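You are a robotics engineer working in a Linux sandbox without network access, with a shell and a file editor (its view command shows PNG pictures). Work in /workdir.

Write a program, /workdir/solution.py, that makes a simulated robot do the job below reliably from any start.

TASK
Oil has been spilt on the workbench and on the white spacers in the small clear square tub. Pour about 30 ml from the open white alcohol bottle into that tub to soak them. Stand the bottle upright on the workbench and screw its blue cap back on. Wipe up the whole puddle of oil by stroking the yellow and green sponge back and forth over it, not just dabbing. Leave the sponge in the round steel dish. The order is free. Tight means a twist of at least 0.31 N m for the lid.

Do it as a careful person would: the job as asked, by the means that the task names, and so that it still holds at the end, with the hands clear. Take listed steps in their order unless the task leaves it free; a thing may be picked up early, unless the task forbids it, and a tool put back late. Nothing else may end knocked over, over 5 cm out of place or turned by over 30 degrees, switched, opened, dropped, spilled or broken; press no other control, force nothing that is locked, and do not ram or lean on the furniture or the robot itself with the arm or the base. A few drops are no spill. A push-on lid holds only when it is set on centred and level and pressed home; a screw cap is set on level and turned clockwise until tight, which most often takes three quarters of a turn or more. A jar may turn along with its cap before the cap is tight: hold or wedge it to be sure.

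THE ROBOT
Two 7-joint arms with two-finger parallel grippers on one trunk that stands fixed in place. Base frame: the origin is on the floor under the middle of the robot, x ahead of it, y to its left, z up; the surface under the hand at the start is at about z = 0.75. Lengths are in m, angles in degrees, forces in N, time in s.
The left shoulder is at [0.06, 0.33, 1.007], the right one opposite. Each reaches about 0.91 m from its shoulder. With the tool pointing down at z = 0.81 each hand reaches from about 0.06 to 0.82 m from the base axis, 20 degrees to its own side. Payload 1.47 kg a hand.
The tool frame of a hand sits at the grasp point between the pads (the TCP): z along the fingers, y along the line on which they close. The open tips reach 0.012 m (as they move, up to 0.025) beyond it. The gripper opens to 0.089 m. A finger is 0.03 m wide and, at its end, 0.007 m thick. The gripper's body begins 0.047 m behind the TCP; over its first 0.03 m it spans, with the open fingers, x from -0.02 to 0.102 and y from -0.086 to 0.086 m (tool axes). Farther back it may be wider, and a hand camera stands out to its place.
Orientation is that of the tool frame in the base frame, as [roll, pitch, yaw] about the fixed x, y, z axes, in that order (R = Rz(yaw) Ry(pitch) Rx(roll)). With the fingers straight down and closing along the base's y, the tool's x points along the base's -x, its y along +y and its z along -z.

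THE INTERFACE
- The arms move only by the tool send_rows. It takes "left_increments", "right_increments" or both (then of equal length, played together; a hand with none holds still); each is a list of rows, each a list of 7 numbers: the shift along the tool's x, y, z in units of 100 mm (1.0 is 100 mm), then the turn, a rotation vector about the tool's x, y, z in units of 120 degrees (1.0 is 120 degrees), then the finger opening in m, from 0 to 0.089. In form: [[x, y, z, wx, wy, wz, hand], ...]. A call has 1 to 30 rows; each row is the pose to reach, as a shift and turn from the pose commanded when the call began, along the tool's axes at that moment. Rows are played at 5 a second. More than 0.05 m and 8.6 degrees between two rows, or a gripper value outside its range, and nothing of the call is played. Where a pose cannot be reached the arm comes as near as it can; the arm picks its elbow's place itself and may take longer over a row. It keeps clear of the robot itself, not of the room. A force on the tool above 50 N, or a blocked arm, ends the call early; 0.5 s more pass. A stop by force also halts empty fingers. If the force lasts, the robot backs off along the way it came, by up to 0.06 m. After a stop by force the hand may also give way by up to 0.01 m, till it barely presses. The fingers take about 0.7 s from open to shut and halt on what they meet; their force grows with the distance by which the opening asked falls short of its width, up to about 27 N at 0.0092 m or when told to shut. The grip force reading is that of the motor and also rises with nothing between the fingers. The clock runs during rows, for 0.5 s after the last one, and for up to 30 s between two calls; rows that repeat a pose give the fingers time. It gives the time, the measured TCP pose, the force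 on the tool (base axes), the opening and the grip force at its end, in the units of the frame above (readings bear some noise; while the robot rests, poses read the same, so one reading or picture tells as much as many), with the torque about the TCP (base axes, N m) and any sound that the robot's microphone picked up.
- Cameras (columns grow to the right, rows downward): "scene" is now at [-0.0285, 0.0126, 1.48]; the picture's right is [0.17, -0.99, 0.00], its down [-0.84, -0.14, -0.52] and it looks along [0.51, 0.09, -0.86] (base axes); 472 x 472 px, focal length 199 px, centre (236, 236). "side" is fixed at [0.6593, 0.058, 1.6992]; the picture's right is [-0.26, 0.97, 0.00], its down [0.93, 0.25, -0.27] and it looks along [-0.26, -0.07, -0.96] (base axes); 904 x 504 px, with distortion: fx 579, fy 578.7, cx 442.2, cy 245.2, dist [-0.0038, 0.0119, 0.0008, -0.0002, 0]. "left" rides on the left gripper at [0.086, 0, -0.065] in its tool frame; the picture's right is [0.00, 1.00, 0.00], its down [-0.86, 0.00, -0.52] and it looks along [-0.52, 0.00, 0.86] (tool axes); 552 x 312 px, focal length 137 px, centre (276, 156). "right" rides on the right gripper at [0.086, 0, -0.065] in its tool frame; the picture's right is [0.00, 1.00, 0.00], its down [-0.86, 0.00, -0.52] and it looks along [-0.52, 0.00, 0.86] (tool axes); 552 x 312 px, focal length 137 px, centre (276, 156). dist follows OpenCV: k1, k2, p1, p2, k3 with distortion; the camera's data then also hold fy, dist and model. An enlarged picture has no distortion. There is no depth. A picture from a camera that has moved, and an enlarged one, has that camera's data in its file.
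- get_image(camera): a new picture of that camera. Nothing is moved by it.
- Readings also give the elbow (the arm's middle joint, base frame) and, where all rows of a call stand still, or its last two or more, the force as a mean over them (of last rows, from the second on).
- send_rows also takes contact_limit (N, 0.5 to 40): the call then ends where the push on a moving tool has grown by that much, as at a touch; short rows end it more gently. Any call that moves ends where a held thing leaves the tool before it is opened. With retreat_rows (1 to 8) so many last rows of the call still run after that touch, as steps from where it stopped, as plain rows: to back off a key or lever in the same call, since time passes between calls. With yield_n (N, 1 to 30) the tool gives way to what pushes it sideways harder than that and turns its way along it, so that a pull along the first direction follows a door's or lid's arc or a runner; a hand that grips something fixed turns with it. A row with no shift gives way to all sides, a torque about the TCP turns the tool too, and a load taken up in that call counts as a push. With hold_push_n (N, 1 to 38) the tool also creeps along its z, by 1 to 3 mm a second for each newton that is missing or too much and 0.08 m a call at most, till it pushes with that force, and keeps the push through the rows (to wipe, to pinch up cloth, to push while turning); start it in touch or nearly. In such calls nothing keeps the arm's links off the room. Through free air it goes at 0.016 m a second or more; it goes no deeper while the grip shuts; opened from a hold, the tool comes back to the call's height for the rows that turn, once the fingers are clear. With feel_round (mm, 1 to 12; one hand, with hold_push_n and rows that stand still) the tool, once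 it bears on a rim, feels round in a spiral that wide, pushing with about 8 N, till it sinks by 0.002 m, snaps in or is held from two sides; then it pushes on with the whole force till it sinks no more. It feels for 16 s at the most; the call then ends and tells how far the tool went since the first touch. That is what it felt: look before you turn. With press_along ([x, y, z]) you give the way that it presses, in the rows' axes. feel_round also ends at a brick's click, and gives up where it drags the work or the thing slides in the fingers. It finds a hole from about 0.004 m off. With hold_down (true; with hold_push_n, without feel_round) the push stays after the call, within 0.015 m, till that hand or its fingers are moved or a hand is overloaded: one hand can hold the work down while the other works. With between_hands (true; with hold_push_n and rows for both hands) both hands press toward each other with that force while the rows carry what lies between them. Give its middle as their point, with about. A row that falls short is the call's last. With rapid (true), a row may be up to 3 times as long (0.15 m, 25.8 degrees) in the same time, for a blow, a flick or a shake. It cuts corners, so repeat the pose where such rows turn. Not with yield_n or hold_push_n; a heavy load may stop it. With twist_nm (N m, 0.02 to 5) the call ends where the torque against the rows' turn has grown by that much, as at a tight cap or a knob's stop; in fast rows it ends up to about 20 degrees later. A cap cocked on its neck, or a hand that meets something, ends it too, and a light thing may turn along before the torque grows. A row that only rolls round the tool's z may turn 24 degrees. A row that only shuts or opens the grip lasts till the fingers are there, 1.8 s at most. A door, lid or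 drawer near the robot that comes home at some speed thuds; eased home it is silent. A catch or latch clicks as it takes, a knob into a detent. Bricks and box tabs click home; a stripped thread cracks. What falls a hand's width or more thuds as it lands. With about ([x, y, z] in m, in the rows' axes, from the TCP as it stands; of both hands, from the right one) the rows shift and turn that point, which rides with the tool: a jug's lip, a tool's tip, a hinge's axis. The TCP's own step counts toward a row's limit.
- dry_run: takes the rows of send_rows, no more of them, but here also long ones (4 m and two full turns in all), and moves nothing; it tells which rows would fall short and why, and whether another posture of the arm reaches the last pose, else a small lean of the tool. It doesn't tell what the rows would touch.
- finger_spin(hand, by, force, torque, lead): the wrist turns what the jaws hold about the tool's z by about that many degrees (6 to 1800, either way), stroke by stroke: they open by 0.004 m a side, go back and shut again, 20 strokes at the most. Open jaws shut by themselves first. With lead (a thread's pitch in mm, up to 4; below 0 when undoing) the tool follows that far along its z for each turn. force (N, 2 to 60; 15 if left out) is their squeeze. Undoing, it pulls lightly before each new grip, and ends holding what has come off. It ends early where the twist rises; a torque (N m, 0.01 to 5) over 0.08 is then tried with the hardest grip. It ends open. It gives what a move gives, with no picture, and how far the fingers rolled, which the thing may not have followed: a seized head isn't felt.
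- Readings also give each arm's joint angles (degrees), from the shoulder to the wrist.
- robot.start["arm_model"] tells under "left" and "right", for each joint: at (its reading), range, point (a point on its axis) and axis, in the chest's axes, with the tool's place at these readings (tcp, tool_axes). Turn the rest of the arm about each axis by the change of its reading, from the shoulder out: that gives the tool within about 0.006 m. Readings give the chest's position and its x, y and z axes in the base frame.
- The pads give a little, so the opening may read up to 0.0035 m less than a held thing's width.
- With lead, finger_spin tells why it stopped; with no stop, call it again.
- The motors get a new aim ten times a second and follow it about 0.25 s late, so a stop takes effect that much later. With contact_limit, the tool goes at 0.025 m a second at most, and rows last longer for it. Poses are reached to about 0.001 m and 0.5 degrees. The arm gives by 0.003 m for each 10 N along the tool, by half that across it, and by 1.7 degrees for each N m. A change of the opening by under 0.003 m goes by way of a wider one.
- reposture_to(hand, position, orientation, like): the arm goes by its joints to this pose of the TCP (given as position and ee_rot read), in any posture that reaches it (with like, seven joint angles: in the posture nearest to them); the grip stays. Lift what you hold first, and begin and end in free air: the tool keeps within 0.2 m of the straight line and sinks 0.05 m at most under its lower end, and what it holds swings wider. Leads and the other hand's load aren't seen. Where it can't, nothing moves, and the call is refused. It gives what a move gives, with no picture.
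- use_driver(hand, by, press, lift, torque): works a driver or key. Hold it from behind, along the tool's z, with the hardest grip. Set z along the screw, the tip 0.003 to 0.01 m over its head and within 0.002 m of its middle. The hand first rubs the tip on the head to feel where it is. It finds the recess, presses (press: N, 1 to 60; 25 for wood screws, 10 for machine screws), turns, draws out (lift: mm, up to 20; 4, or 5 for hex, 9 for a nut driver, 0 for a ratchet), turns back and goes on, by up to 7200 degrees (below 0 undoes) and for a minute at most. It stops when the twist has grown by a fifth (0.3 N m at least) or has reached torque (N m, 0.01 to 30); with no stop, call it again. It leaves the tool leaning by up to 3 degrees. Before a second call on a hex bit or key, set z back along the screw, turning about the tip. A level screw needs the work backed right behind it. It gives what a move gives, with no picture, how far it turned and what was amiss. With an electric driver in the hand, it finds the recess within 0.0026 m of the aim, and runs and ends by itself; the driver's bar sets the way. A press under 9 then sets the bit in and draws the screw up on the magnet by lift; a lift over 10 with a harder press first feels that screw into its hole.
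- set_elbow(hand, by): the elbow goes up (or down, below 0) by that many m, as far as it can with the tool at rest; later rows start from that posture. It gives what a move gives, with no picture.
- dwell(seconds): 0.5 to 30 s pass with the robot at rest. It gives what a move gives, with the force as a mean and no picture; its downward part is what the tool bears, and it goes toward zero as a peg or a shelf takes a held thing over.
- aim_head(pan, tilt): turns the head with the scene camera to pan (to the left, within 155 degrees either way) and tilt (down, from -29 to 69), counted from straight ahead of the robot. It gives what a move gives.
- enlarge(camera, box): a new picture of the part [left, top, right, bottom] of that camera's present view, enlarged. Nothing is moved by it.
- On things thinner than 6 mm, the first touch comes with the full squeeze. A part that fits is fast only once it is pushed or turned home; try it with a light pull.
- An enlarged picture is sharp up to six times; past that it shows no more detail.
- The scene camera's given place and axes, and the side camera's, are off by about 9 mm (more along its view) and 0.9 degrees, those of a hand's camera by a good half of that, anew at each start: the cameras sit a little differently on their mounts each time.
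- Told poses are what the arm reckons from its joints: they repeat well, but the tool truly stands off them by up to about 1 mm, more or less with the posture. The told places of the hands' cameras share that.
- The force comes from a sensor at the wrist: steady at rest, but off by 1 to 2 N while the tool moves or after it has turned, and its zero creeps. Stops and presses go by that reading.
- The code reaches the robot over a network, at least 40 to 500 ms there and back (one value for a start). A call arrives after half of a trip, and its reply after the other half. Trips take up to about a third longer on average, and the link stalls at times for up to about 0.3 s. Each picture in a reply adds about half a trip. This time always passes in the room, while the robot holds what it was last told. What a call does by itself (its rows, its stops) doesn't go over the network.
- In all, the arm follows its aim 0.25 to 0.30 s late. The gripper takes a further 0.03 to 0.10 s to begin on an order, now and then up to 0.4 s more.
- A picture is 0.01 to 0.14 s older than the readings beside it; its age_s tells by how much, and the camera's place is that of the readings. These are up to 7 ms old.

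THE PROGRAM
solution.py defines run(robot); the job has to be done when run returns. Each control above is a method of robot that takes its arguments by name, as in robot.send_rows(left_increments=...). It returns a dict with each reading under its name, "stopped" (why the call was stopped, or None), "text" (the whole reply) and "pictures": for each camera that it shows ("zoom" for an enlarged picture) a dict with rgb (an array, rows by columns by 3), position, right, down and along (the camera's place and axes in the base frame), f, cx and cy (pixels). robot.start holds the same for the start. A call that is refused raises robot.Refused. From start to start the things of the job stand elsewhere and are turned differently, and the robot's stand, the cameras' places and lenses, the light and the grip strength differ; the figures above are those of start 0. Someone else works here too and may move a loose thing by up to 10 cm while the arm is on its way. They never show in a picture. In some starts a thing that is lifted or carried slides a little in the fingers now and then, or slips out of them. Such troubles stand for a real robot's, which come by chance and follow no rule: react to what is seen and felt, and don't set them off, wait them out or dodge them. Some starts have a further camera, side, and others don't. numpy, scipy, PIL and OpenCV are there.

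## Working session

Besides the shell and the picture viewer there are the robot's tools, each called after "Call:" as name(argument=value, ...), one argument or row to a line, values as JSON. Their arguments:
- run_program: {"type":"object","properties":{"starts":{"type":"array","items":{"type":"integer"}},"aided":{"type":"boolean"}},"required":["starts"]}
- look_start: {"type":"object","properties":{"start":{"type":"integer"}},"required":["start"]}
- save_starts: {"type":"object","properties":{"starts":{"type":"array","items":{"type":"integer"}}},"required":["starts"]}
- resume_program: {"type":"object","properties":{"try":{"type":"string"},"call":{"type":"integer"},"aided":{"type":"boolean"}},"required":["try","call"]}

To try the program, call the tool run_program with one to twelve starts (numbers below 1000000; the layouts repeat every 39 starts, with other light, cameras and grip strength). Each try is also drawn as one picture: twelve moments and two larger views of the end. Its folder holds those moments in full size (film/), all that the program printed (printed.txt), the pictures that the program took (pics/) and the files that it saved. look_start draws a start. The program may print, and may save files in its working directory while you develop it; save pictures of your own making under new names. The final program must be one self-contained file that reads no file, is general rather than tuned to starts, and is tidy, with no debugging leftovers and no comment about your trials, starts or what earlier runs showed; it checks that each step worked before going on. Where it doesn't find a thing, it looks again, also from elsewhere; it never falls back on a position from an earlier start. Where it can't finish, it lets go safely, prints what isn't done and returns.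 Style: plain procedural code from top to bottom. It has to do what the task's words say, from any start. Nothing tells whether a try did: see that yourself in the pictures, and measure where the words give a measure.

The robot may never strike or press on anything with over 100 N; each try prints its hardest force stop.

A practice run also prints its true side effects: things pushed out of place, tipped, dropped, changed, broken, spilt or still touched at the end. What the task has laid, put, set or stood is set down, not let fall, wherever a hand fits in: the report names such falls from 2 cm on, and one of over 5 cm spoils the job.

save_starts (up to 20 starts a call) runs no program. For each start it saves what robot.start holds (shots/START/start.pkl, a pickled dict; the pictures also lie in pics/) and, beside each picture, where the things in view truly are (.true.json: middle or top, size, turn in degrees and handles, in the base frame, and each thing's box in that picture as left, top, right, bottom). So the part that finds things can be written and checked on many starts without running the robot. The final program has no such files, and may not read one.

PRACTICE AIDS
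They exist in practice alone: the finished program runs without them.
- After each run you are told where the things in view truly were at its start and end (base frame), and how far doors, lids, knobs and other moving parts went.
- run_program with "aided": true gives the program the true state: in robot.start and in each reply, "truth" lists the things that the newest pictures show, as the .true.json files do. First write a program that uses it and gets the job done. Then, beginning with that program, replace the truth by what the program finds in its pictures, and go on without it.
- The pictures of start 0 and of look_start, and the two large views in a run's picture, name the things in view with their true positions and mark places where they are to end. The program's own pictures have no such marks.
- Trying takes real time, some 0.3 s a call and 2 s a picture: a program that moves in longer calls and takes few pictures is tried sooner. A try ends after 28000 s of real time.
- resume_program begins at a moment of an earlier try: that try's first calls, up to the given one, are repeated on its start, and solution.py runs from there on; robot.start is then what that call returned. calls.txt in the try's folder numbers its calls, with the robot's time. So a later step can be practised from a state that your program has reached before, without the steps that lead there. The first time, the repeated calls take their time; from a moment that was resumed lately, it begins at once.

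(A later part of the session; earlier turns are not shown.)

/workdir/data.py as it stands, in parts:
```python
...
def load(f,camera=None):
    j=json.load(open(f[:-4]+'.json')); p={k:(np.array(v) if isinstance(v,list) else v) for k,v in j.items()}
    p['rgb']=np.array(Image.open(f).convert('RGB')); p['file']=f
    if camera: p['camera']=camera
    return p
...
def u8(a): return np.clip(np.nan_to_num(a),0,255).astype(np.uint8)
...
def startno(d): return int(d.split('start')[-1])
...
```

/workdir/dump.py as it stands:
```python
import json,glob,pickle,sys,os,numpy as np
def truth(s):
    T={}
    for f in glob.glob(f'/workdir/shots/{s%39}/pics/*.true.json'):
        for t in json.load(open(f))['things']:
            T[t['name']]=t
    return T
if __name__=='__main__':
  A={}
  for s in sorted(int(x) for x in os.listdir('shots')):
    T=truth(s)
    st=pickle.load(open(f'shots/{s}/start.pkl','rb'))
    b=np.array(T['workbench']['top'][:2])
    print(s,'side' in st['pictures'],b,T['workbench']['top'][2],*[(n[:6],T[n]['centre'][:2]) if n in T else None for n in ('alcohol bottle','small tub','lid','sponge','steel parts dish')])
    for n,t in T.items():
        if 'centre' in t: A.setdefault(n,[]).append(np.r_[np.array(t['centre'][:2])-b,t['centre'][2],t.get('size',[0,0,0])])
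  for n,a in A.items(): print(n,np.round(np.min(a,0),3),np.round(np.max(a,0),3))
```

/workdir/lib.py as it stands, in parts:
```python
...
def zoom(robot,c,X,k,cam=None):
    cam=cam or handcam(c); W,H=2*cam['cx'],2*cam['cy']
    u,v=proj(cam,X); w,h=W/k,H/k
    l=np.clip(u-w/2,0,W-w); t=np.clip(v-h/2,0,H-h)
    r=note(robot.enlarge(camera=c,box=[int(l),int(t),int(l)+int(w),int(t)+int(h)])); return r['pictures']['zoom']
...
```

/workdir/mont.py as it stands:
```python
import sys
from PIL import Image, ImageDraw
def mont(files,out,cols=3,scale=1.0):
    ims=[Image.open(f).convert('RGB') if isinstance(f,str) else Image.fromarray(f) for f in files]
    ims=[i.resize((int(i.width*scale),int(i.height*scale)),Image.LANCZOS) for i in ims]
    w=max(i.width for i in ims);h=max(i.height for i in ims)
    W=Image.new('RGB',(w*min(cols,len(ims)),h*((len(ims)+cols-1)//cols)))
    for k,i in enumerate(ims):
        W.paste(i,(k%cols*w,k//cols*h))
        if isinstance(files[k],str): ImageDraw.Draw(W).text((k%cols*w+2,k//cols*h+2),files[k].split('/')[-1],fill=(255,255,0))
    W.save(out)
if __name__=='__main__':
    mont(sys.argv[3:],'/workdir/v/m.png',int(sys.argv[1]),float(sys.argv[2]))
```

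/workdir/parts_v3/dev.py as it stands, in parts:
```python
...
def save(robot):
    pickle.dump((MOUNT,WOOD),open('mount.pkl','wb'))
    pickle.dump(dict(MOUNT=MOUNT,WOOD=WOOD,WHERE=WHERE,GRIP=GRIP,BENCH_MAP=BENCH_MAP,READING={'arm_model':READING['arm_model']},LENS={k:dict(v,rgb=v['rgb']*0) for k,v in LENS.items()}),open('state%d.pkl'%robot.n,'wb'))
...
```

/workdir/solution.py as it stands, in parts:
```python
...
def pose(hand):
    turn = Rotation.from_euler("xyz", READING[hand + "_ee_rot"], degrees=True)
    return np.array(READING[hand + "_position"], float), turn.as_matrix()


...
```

View /workdir/v/m.png

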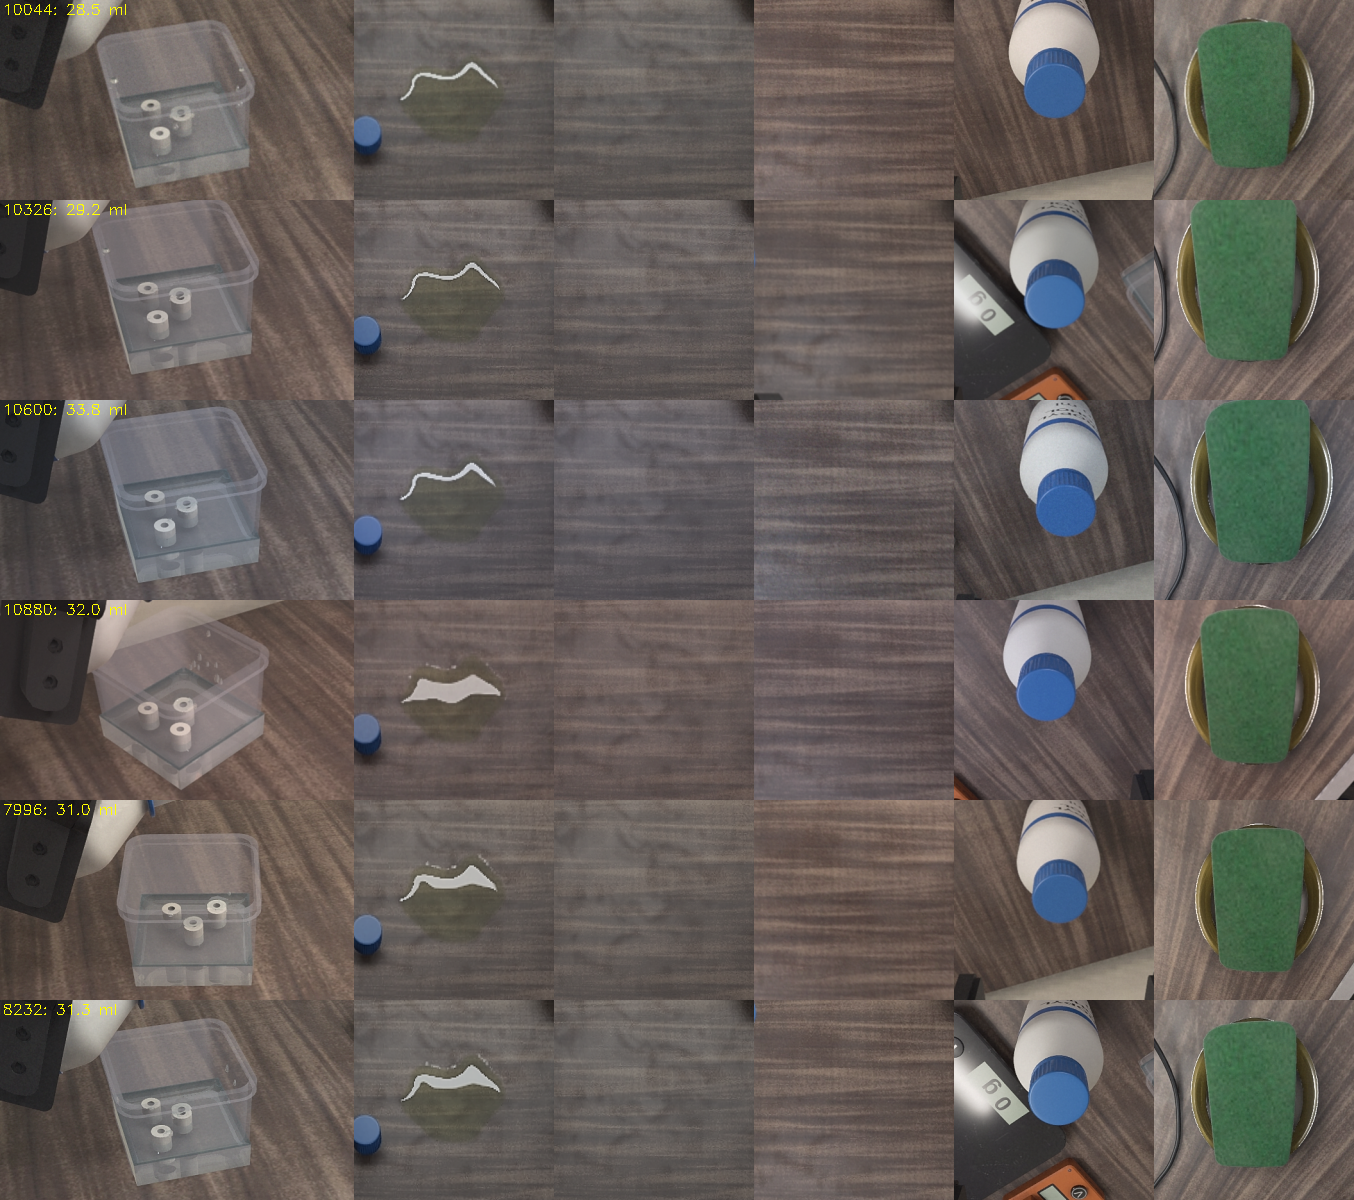

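View /workdir/v/m2.png

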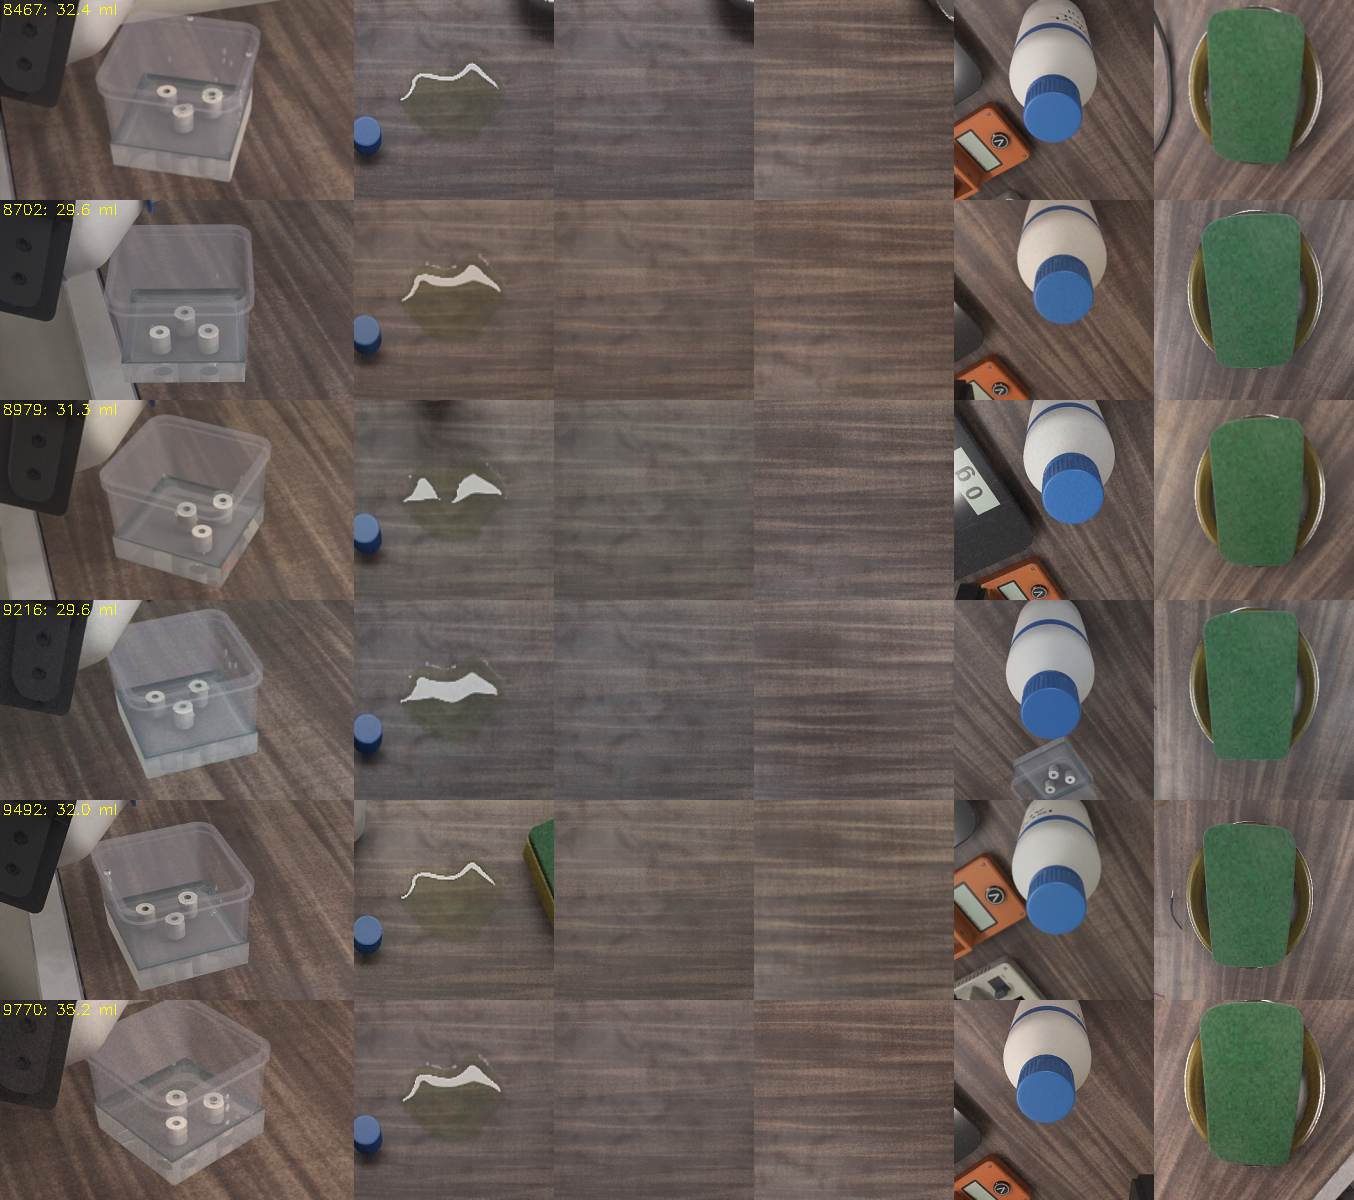

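```bash
cd /workdir && for d in runs/047_*; do echo $d $(wc -l < $d/calls.txt); done; ls runs/047_start7996; cut -c1-170 runs/047_start7996/calls.txt | head -150
```

```text
runs/047_start10044 171
runs/047_start10326 160
runs/047_start10600 162
runs/047_start10880 159
runs/047_start7996 225
runs/047_start8232 160
runs/047_start8467 158
runs/047_start8702 158
runs/047_start8979 159
runs/047_start9216 160
runs/047_start9492 177
runs/047_start9770 162
calls.txt
film
film.png
mount.pkl
pics
printed.txt
solution.py
1 1.1 s aim_head
2 1.2 s get_image
3 6.3 s reposture_to
4 9.1 s reposture_to
5 9.2 s enlarge
6 9.3 s enlarge
7 11.7 s send_rows
8 11.8 s enlarge
9 11.9 s enlarge
10 14.6 s send_rows
11 14.6 s enlarge
12 14.7 s enlarge
13 14.8 s enlarge
14 15.0 s enlarge
15 15.1 s enlarge
16 48.0 s reposture_to
17 49.2 s send_rows
18 49.3 s enlarge
19 54.6 s send_rows
20 56.0 s send_rows
21 56.1 s enlarge
22 59.5 s send_rows
23 59.5 s enlarge
24 61.5 s reposture_to
25 62.8 s reposture_to
26 64.8 s reposture_to
27 64.9 s enlarge
28 66.5 s send_rows
29 66.6 s enlarge
30 70.9 s reposture_to
31 72.4 s send_rows
32 72.5 s enlarge
33 73.4 s enlarge
34 79.5 s send_rows
35 79.5 s enlarge
36 80.2 s enlarge
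37 85.3 s send_rows
38 85.4 s enlarge
39 86.1 s enlarge
40 91.2 s send_rows
41 91.2 s enlarge
42 92.0 s enlarge
43 97.0 s send_rows
44 97.1 s enlarge
45 97.8 s enlarge
46 102.9 s send_rows
47 103.0 s enlarge
48 103.6 s enlarge
49 108.7 s send_rows
50 108.8 s enlarge
51 109.5 s enlarge
52 112.8 s send_rows
53 114.6 s send_rows
54 118.0 s reposture_to
55 118.0 s enlarge
56 121.7 s reposture_to
57 123.2 s reposture_to
58 124.5 s reposture_to
59 126.3 s send_rows
60 130.2 s send_rows
61 131.7 s send_rows
62 133.4 s send_rows
63 134.8 s reposture_to
64 136.0 s send_rows
65 136.0 s enlarge
66 137.4 s send_rows
67 138.3 s reposture_to
68 139.5 s send_rows
69 139.5 s enlarge
70 144.9 s send_rows
71 146.3 s send_rows
72 146.3 s enlarge
73 149.7 s send_rows
74 150.0 s enlarge
75 151.9 s reposture_to
76 153.3 s reposture_to
77 155.2 s reposture_to
78 155.2 s enlarge
79 157.0 s send_rows
80 157.0 s enlarge
81 161.5 s reposture_to
82 162.9 s send_rows
83 163.0 s enlarge
84 164.1 s enlarge
85 170.2 s send_rows
86 170.2 s enlarge
87 171.0 s enlarge
88 176.1 s send_rows
89 176.2 s enlarge
90 176.9 s enlarge
91 181.9 s send_rows
92 182.0 s enlarge
93 182.7 s enlarge
94 187.8 s send_rows
95 187.9 s enlarge
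96 188.4 s enlarge
97 193.3 s send_rows
98 193.4 s enlarge
99 194.0 s enlarge
100 199.0 s send_rows
101 199.1 s enlarge
102 199.6 s enlarge
103 204.7 s send_rows
104 204.8 s enlarge
105 205.3 s enlarge
106 210.4 s send_rows
107 210.4 s enlarge
108 210.9 s enlarge
109 215.9 s send_rows
110 216.0 s enlarge
111 216.5 s enlarge
112 221.5 s send_rows
113 221.6 s enlarge
114 222.2 s enlarge
115 227.2 s send_rows
116 227.3 s enlarge
117 227.8 s enlarge
118 232.7 s send_rows
119 232.8 s enlarge
120 233.4 s enlarge
121 238.4 s send_rows
122 238.5 s enlarge
123 239.1 s enlarge
124 244.0 s send_rows
125 244.1 s enlarge
126 247.3 s send_rows
127 249.2 s send_rows
128 252.6 s reposture_to
129 255.4 s reposture_to
130 256.8 s reposture_to
131 258.1 s reposture_to
132 259.9 s send_rows
133 263.4 s send_rows
134 264.8 s send_rows
135 266.4 s send_rows
136 271.3 s reposture_to
137 273.1 s send_rows
138 273.2 s enlarge
139 275.7 s send_rows
140 277.1 s send_rows
141 278.7 s send_rows
142 280.1 s send_rows
143 281.9 s send_rows
144 284.2 s reposture_to
145 284.2 s enlarge
146 286.3 s reposture_to
147 286.4 s enlarge
148 290.6 s reposture_to
149 292.0 s send_rows
150 293.2 s send_rows
```

```bash
cd /workdir && grep -n "^def " solution.py | wc -l; sed -n '/^def pour/,/^def stand/p' solution.py | head -170; for s in 9492 10044 8232; do echo == $s; awk '{print $4}' runs/047_start$s/calls.txt | cut -c1-3 | tr '\n' ' '; echo; done
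```

```text
100
def pouring_pose(tilt, lift=0.0):
    """The left hand's pose with the bottle tipped forward and its lip over the tub."""
    axes = tool(0, GRASP_PITCH + tilt)
    cos, sin = heading(tilt)
    height = 0.016 * sin + max(0.05 + 0.045 * cos, np.interp(tilt, (60, 75), (0.056, 0.028)) + BOTTLE_HEIGHT * cos)
    return above(WHERE["tub"][0] + [0.003, 0], height + lift) - axes @ LIP, axes


def tip(robot, tilts):
    """Lead the bottle through these tilts, five a second; tell whether that went unhindered."""
    return not play(robot, {"left": [pouring_pose(tilt) for tilt in tilts]}) and holds_bottle()


def watch_tub(robot):
    """Bring the right hand's camera low beside the tub; the farther off that is, the more in line with the arm."""
    reach = WHERE["tub"][0] - SHOULDER["right"]
    yaw = np.interp(np.linalg.norm(reach), (0.75, 1.03), (75, bearing(reach) + 5))
    beside = WHERE["tub"][0] - max(0.24, np.linalg.norm(reach) - 0.82) * heading(yaw + 5)
    swing(robot, "right", above(beside, 0.16), tool(yaw, 30), POINTING_AHEAD)
    move(robot, "right", above(beside, 0.07), tool(yaw, 30))


def gauge(picture):
    """The millilitres in the tub, from the height of the dark line at the liquid's surface; None if the tub has gone."""
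    view = blur(np.log(picture["rgb"] + 4.0) @ TINTS, 0.8)
    pale, dark = view @ [0.25, 0.5, 1], view @ [-0.25, 0.5, 1]
    xy, yaw = WHERE["tub"]
    normals = np.repeat(heading(yaw + np.arange(0, 360, 90)).T, 40, axis=0)
    walls = xy + TUB_WIDTH / 2 * (normals + np.tile(np.linspace(-1, 1, 40), 4)[:, None] * normals[:, ::-1] * [-1, 1])
    facing = ((picture["eye"][:2] - walls) * normals).sum(axis=1) > 0.05
    shifts = grid((0, 0), 14, 1).reshape(-1, 1, 2)

    def round_walls(image, level, shift, outward=0.0):
        return sample(image, project(picture, raised(walls + outward * normals, level)) + shift)

    def contrast(image, level, most):
        inner, outer = (round_walls(image, level, shifts, outward) for outward in (-0.0009, 0.0009))
        return np.clip(np.nan_to_num(inner - outer), -most, most)

    levels = np.arange(TUB_FLOOR, 0.026, 0.0003)
    foot = contrast(pale, 0.0015, 0.15)[:, facing].mean(axis=1)
    surface = np.array([contrast(dark, level, 0.08).mean(axis=1) for level in levels])
    i, j = np.unravel_index((surface + 0.5 * foot).argmax(), surface.shape)
    levels = levels[i] + np.arange(-0.002, 0.002, 0.0001)
    level = max(levels, key=lambda level: np.nanmean(round_walls(dark, level, shifts[j])[facing]))
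    if foot[j] < 0.07:
        return None
    return 1e6 * TUB_WIDTH ** 2 * (level - TUB_FLOOR) if surface[i, j] > 0.028 else 0


def read_tub(robot, least):
    """The gauge's reading, once the liquid has settled: the tub is known to hold at least so much."""
    for _ in range(4):
        amount = gauge(look(robot, "right", above(WHERE["tub"][0], 0.02), 0.05))
        if amount is not None and amount > least - 2:
            break
        heed(robot.dwell(seconds=1))
    return amount


def pour_in_spurts(robot):
    """Tip the bottle for a second at a time, as far as the layer in the tub still calls for; give its last measure."""
    rest, tilt, poured = SAFE_TILT, FIRST_TILT, 0
    while poured < POUR_ML - 2.5 and tilt < LAST_TILT:
        spurt = tilt - np.r_[4.5, 3, 1.8, 0.7, np.zeros(6), 1.5, 3.5, 5, np.full(6, 6)]
        unhindered = grip_is_firm(robot) and tip(robot, np.r_[np.arange(rest + 1, tilt - 6, 2), spurt])
        rest = tilt - 6
        amount = read_tub(robot, poured) if unhindered else None
        if amount is None:
            return None
        gain, poured = np.clip(amount - poured, 0, TILT_STEP * ML_PER_DEGREE), max(amount, poured)
        tilt += min(TILT_STEP, (gain + 1.6 * (POUR_ML - poured - gain)) / ML_PER_DEGREE)
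    return poured


def pour(robot):
    """Pour into the tub, wherever it is by then; give the millilitres, or None where the grip on the bottle failed."""
    for _ in range(5):
        tipped = pouring_pose(FIRST_TILT + 8)
        if posture("left", *tipped, POINTING_DOWN) is None or hand_points(*tipped, 0.07)[:, 1].max() > BENCH_MAP["wall"]:
            raise RuntimeError("the tub is out of reach")
        swing(robot, "left", *pouring_pose(SAFE_TILT, 0.07))
        if not grip_is_firm(robot):
            return None
        move(robot, "left", *pouring_pose(SAFE_TILT))
        if has_moved(robot, "tub", "left"):
            rise(robot, "left", CARRY_HEIGHT)
            continue
        watch_tub(robot)
        poured = None if has_moved(robot, "tub", "left") else pour_in_spurts(robot)
        stop_pouring(robot)
        if poured is not None or not grip_is_firm(robot):
            return poured
    raise RuntimeError("the tub does not stay where it is seen")


def stop_pouring(robot):
    """Lift the bottle, tipping it back, and take the watching hand away."""
    move(robot, "left", above(pose("left")[0], CARRY_HEIGHT), tool(0, GRASP_PITCH + SAFE_TILT), speed=0.06)
    park(robot, "right")


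def holding_pose(xy, slant, back=0.0):
    """The right hand's pose round a bottle at xy, its camera underneath, or so far back on its way there."""
    yaw = bearing(xy - SHOULDER["right"]) + slant
    return above(xy - (0.005 + back) * heading(yaw), 0.069 + 0.4 * back), tool(yaw, 30) @ turned(UP, 180)


def holding_room(xy):
    """The best (clearance, slant) for the right hand's way to a bottle at xy."""
    def room(slant):
        points = np.vstack([hand_points(*holding_pose(xy, slant, back), OPEN) for back in (0, 0.045)])
        return min(0.025, clearance(points, "bottle", "cap")) - 1e-4 * abs(slant + 15)
    reach = np.linalg.norm(xy - SHOULDER["right"])
    return max([(room(slant), slant) for slant in (-15, 0, 15) if 0.61 - slant / 300 < reach < 0.85], default=(-1, 0))


def standing_place():
== 9492
aim get rep rep enl enl sen enl enl sen enl enl enl enl enl rep sen enl sen sen enl sen enl rep rep rep enl sen enl rep sen enl enl sen enl enl sen enl enl sen enl enl sen enl enl sen enl enl sen enl enl sen enl enl sen enl enl sen enl enl sen enl enl sen enl enl sen enl enl sen enl enl sen enl enl sen enl sen sen rep rep rep rep sen sen sen sen rep sen enl sen sen sen sen sen rep enl rep enl rep sen sen enl sen sen enl sen sen sen sen sen sen sen sen sen sen sen sen rep enl rep sen rep sen enl sen sen sen sen sen sen sen sen sen sen sen sen sen sen sen sen sen sen sen sen sen sen sen sen sen sen sen sen sen sen rep enl enl rep sen enl sen sen sen sen sen sen sen sen sen sen sen sen sen enl sen rep 
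== 10044
aim get rep rep enl enl sen enl enl sen enl enl enl enl enl rep sen enl sen sen enl sen enl rep rep rep enl sen enl rep sen enl enl sen enl enl sen enl enl sen enl enl sen enl enl sen enl enl sen enl enl sen enl enl sen enl enl sen enl enl sen enl enl sen enl enl sen enl enl sen enl enl sen enl enl sen enl sen sen rep rep rep rep sen sen sen sen rep sen enl sen sen sen sen sen rep enl rep sen sen enl sen sen enl sen sen sen sen sen sen sen sen sen sen sen sen sen rep enl rep sen rep sen enl sen sen sen sen sen sen sen sen sen sen sen sen sen sen sen sen sen sen sen sen sen sen sen sen sen rep enl enl rep sen enl sen sen sen sen sen sen sen sen sen sen sen sen sen enl sen rep 
== 8232
aim get rep rep enl enl sen enl enl sen enl enl enl enl enl rep sen enl sen sen enl sen enl rep rep rep enl sen enl rep sen enl enl sen enl enl sen enl enl sen enl enl sen enl enl sen enl enl sen enl enl sen enl enl sen enl enl sen enl enl sen enl sen sen rep rep rep rep sen sen sen sen rep sen enl sen sen sen sen sen rep enl rep sen sen enl sen sen enl sen sen sen sen sen sen sen sen sen sen sen sen rep enl rep sen rep sen enl sen sen sen sen sen sen sen sen sen sen sen sen sen sen sen sen sen sen sen sen sen sen sen sen sen sen sen sen sen sen rep enl enl rep sen enl sen sen sen sen sen sen sen sen sen sen sen sen sen enl sen rep 
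```

```bash
cd /workdir && ls runs/047_start7996/film; python3 -c "
from PIL import Image
import glob
for f in sorted(glob.glob('runs/047_start7996/film/*')):
    if f.endswith(('png','jpg')): print(f, Image.open(f).size)
print(Image.open('runs/047_start7996/film.png').size)
"; cat data.py
```

```text
00_0s.png
01_48s.png
02_67s.png
03_91s.png
04_115s.png
05_145s.png
06_170s.png
07_216s.png
08_271s.png
09_337s.png
10_406s.png
11_486s.png
runs/047_start7996/film/00_0s.png (640, 400)
runs/047_start7996/film/01_48s.png (640, 400)
runs/047_start7996/film/02_67s.png (640, 400)
runs/047_start7996/film/03_91s.png (640, 400)
runs/047_start7996/film/04_115s.png (640, 400)
runs/047_start7996/film/05_145s.png (640, 400)
runs/047_start7996/film/06_170s.png (640, 400)
runs/047_start7996/film/07_216s.png (640, 400)
runs/047_start7996/film/08_271s.png (640, 400)
runs/047_start7996/film/09_337s.png (640, 400)
runs/047_start7996/film/10_406s.png (640, 400)
runs/047_start7996/film/11_486s.png (640, 400)
(1280, 1000)
import glob,json,numpy as np,pickle,os
from PIL import Image
from dump import truth
from mont import mont
np.set_printoptions(precision=4,suppress=True,linewidth=200)
def load(f,camera=None):
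    j=json.load(open(f[:-4]+'.json')); p={k:(np.array(v) if isinstance(v,list) else v) for k,v in j.items()}
    p['rgb']=np.array(Image.open(f).convert('RGB')); p['file']=f
    if camera: p['camera']=camera
    return p
def survey(d):
    fs=[f for f in sorted(glob.glob(d+'/pics/*.png')) if 'zoom' in f][:9]
    return [load(f,c) for f,c in zip(fs,'left right left right left right scene scene scene'.split())]
def u8(a): return np.clip(np.nan_to_num(a),0,255).astype(np.uint8)
def up(a): return np.ascontiguousarray(a[::-1,::-1])
def calibrated(d,env):
    V=survey(d); f=d+'/mount.pkl'
    M=env['MOUNT']
    if os.path.exists(f): a,b=pickle.load(open(f,'rb')); M.update(a); env['WOOD'].update(b)
    else:
        for k in M: M[k]=np.zeros(6)
        print(d,env['fit_mounts']([v for v in V if 'zoom' in v['file']],env['grid']((0.55,0),(0.3,0.6),0.0012)))
        pickle.dump((dict(M),dict(env['WOOD'])),open(f,'wb'))
    return [env['remounted'](v,M[v['camera']]) for v in V]

NAMES={'bottle':'alcohol bottle','tub':'small tub','cap':'lid','sponge':'sponge','dish':'steel parts dish'}
def startno(d): return int(d.split('start')[-1])
def zooms(d,env):
    """all enlarged pictures of a logged run: (call number, picture)"""
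    import re
    a,b=pickle.load(open(d+'/mount.pkl','rb'))[:2]; env['MOUNT'].update(a); env['WOOD'].update(b)
    calls=[re.match(r"#(\d+) enlarge \{'camera': '(\w+)'",l) for l in open(d+'/log.txt')]; calls=[(int(m[1]),m[2]) for m in calls if m]
    fs=sorted(glob.glob(d+'/pics/*zoom.png'))
    return [(n,env['remounted'](load(f,c),a[c])) for (n,c),f in zip(calls,fs)]
def src(): return ''.join(open(f).read() for f in sorted(glob.glob('/workdir/parts/[a-h]_*.py')))
import warnings; warnings.simplefilter('ignore')
def gauged(d,env):
    """(picture, tub, amount, shift) of each gauge call"""
    import re
    Z=dict(zooms(d,env)); out=[]
    for l in open(d+'/log.txt'):
        m=re.match(r'#(\d+)',l)
        if m: n=int(m[1])
        m=re.match(r'  spot tub \w+ \S+ \S+ \[(.*)\] (\S+)',l)
        if m: tub=np.array(m[1].split(),float),float(m[2])
        m=re.match(r'  gauge (\S+) (\S+) (\S+) \[\[(.*)\]\]',l)
        if m: out.append((Z[n],tub,float(m[1]),np.array(m[4].split(),float)))
    return out
```

```bash
cd /workdir && sed -n '/^def grip_is_firm/,/^def pouring_pose/p' solution.py | head -70; python3 - <<'E'
import glob,cv2,numpy as np
from PIL import Image
def zs(s):
    d='runs/047_start%d'%s
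    n=[int(l.split()[0]) for l in open(d+'/calls.txt') if 'enlarge' in l]
    fs=sorted(glob.glob(d+'/pics/*zoom.png')); print(s,len(n),len(fs))
    return dict(zip(n,fs))
def tile(f,t):
    a=np.array(Image.open(f).convert('RGB')); a=cv2.resize(a,(354,200),interpolation=cv2.INTER_AREA)
    a=np.clip(a*min(2,100/a.mean()),0,255).astype(np.uint8); cv2.putText(a,t,(2,14),0,0.5,(255,255,0)); return a
Z=zs(7996); T=[tile(Z[n],'7996 #%d'%n) for n in (21,23,27,33,45,48,51,55,50,65,69,83)]
Z=zs(9492); ns=[n for n in Z if 85<n<120]; print(ns); T+=[tile(Z[n],'9492 #%d'%n) for n in ns]
while len(T)%4: T.append(T[0]*0)
Image.fromarray(np.vstack([np.hstack(T[i:i+4]) for i in range(0,len(T),4)])).save('v/m.png')
E
```

```text
def grip_is_firm(robot):
    """Whether the bottle still sits in the hand about as it was gripped."""
    return holds_bottle() and np.linalg.norm(mouth_offset(robot) - MOUTH_AS_GRIPPED) < 0.011


def release_bottle(robot):
    """Lower the bottle till it stands, even where it hangs by its neck; then let go and rise."""
    xy = pose("left")[0][:2]
    if holds_bottle():
        move(robot, "left", above(xy, GRASP_HEIGHT + 0.04), speed=0.08)
    if 0.01 < READING["left_width"] < 0.06:
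        move(robot, "left", above(xy, GRASP_HEIGHT - 0.008), speed=0.012, contact_limit=3)
    WHERE["bottle"] = xy, 0
    set_fingers(robot, "left", OPEN)
    rise(robot, "left")


def pick_bottle(robot):
    """Take the bottle round its body with the left hand and lift it."""
    for _ in range(8):
        xy = locate(robot, "bottle")[0]
        swing(robot, "left", above(xy, HIGH), side_grasp(xy), POINTING_AHEAD)
        GRIP["left"] = OPEN
        move(robot, "left", above(xy, GRASP_HEIGHT + 0.115))
        if has_moved(robot, "bottle", "left"):
            rise(robot, "left")
            continue
        xy = WHERE["bottle"][0]
        if not move(robot, "left", above(xy, GRASP_HEIGHT), side_grasp(xy), contact_limit=5):
            set_fingers(robot, "left", 0)
            if holds_bottle():
                MOUTH_AS_GRIPPED[:] = mouth_offset(robot)
                move(robot, "left", above(xy, CARRY_HEIGHT), side_grasp(xy), speed=0.06)
            if grip_is_firm(robot):
                return
        release_bottle(robot)
    raise RuntimeError("the bottle could not be picked up")


def pouring_pose(tilt, lift=0.0):
7996 75 75
9492 56 56
[90, 97, 99, 103, 106]
```

View /workdir/v/m.png

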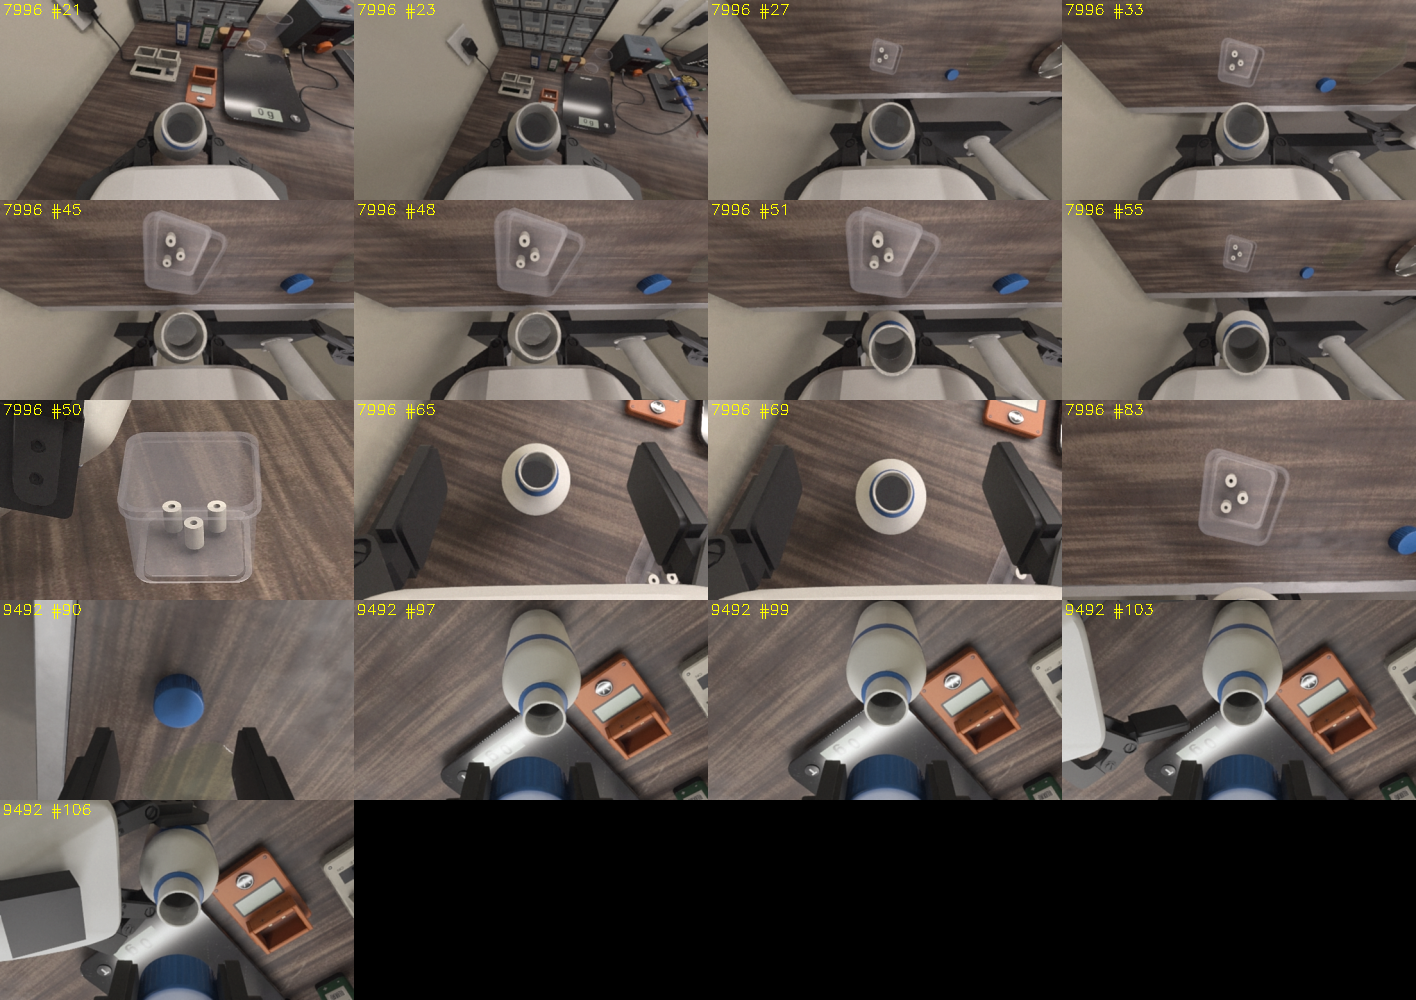

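```bash
cd /workdir && sed -n '/^def mouth_offset/,/^def grip_is_firm/p' solution.py; python3 - <<'E'
import glob,cv2,numpy as np
from PIL import Image
from data import *
rows=[]
for d in sorted(glob.glob('runs/047_*')):
    n=[int(l.split()[0]) for l in open(d+'/calls.txt') if 'enlarge' in l]
    fs=sorted(glob.glob(d+'/pics/*zoom.png')); P=[load(f) for f in fs]
    W=[i for i,p in enumerate(P) if i>8 and p['along'][1]>0.25 and abs(p['position'][2]-0.927)<0.004 and abs(p['along'][2]+0.875)<0.01]
    def lit(a): return u8(a*min(2,100/a.mean()))
    def mouth(i):
        a=P[i]['rgb']; h,w=a.shape[:2]; a=a[int(h*.4):,int(w/2-.3*h):int(w/2+.3*h)]
        a=lit(cv2.resize(a,(160,160),interpolation=cv2.INTER_AREA)); cv2.putText(a,'%d #%d'%(startno(d),n[i]),(2,14),0,0.45,(255,255,0)); return a
    rows.append(np.hstack([mouth(n.index(21)),mouth(n.index(23)),mouth(n.index(33)),mouth(W[-1]-1)]))
Image.fromarray(np.hstack([np.vstack(rows[:6]),np.zeros((960,20,3),np.uint8),np.vstack(rows[6:])])).save('v/m.png')
E
ls *.py | tr '\n' ' '
```

```text
def mouth_offset(robot):
    """How far forward, sideways and up the bottle's pale rim shows from its planned place in the hand."""
    position, axes = pose("left")[0], pose("left")[1] @ tool(0, GRASP_PITCH).T
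    picture = look(robot, "left", position + NECK_REACH * axes[:, 2], 0.045)
    offsets = np.mgrid[-0.02:0.015:0.0005, -0.003:0.0031:0.0005, -0.035:0.01:0.0015].reshape(3, -1).T
    light = blur(np.log(picture["rgb"].mean(axis=2) + 4), 1)

    def round_mouth(radius):
        points = offsets[:, None] + np.insert(ring(0, radius), 2, NECK_REACH, axis=1)
        return sample(light, project(picture, position + points @ axes.T))

    deep, inside, rim = (round_mouth(radius) for radius in (0.008, 0.0092, 0.0102))
    fit = np.nan_to_num(np.clip(rim - np.maximum(inside, deep), -0.25, 0.25) + 0.25 * (rim - light.mean())).mean(axis=1)
    return offsets[fit.argmax()]


def grip_is_firm(robot):
chk.py data.py dump.py e1.py e2.py e3.py e4.py e5.py e6.py ed.py ev.py kin.py lg.py lib.py mkr.py mkstate.py mont.py solution.py solution_v043.py t1.py t10.py t11.py t12.py t13.py t14.py t15.py t16.py t17.py t18.py t19.py t2.py t20.py t21.py t22.py t23.py t24.py t25.py t26.py t27.py t28.py t3.py t4.py t5.py t6.py t7.py t8.py t9.py 
```

View /workdir/v/m.png

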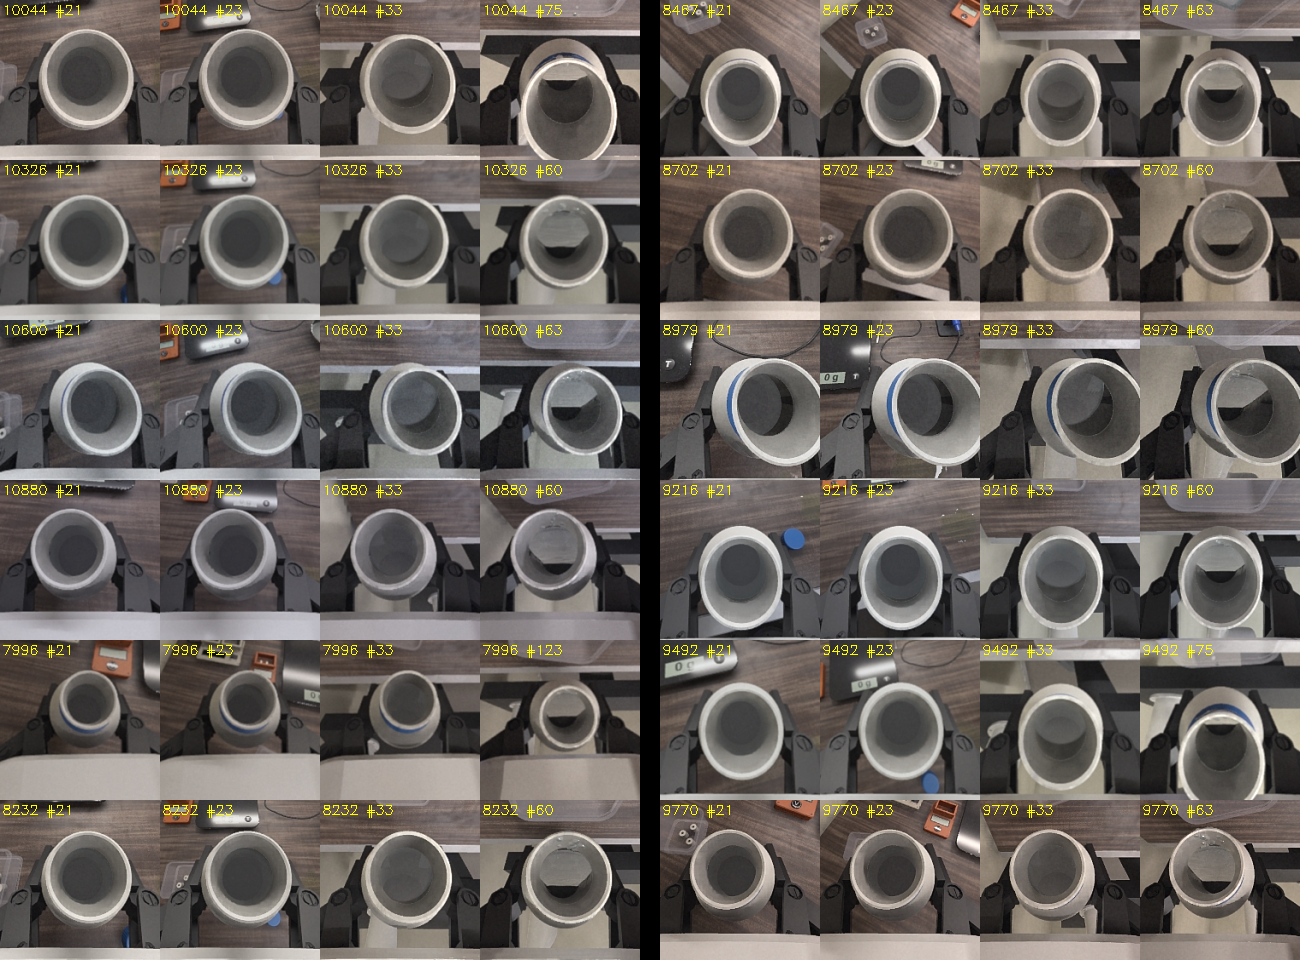

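```bash
cd /workdir && python3 - <<'E'
import glob,cv2,numpy as np
from PIL import Image
from data import *
T=[];F=[]
for d in sorted(glob.glob('runs/047_*')):
    fs=sorted(glob.glob(d+'/pics/*zoom.png')); P=[load(f) for f in fs]
    W=[i for i,p in enumerate(P) if i>8 and p['along'][1]>0.25 and abs(p['position'][2]-0.927)<0.004 and abs(p['along'][2]+0.875)<0.01]
    def lit(a): return u8(a*min(2,100/a.mean()))
    a=lit(cv2.resize(P[W[-1]]['rgb'],(520,294),interpolation=cv2.INTER_AREA)); cv2.putText(a,str(startno(d)),(2,14),0,0.5,(255,255,0)); T.append(a)
    f=np.array(Image.open(d+'/film.png').convert('RGB'))[600:]
    f=cv2.resize(f,(896,280),interpolation=cv2.INTER_AREA); cv2.putText(f,str(startno(d)),(2,270),0,0.6,(255,255,0)); F.append(f)
Image.fromarray(np.vstack([np.hstack(T[i:i+3]) for i in range(0,12,3)])).save('v/tubs.png')
Image.fromarray(np.vstack([np.hstack(F[i:i+2]) for i in range(0,12,2)])).save('v/ends.png')
E
```

```text
(no output)
```

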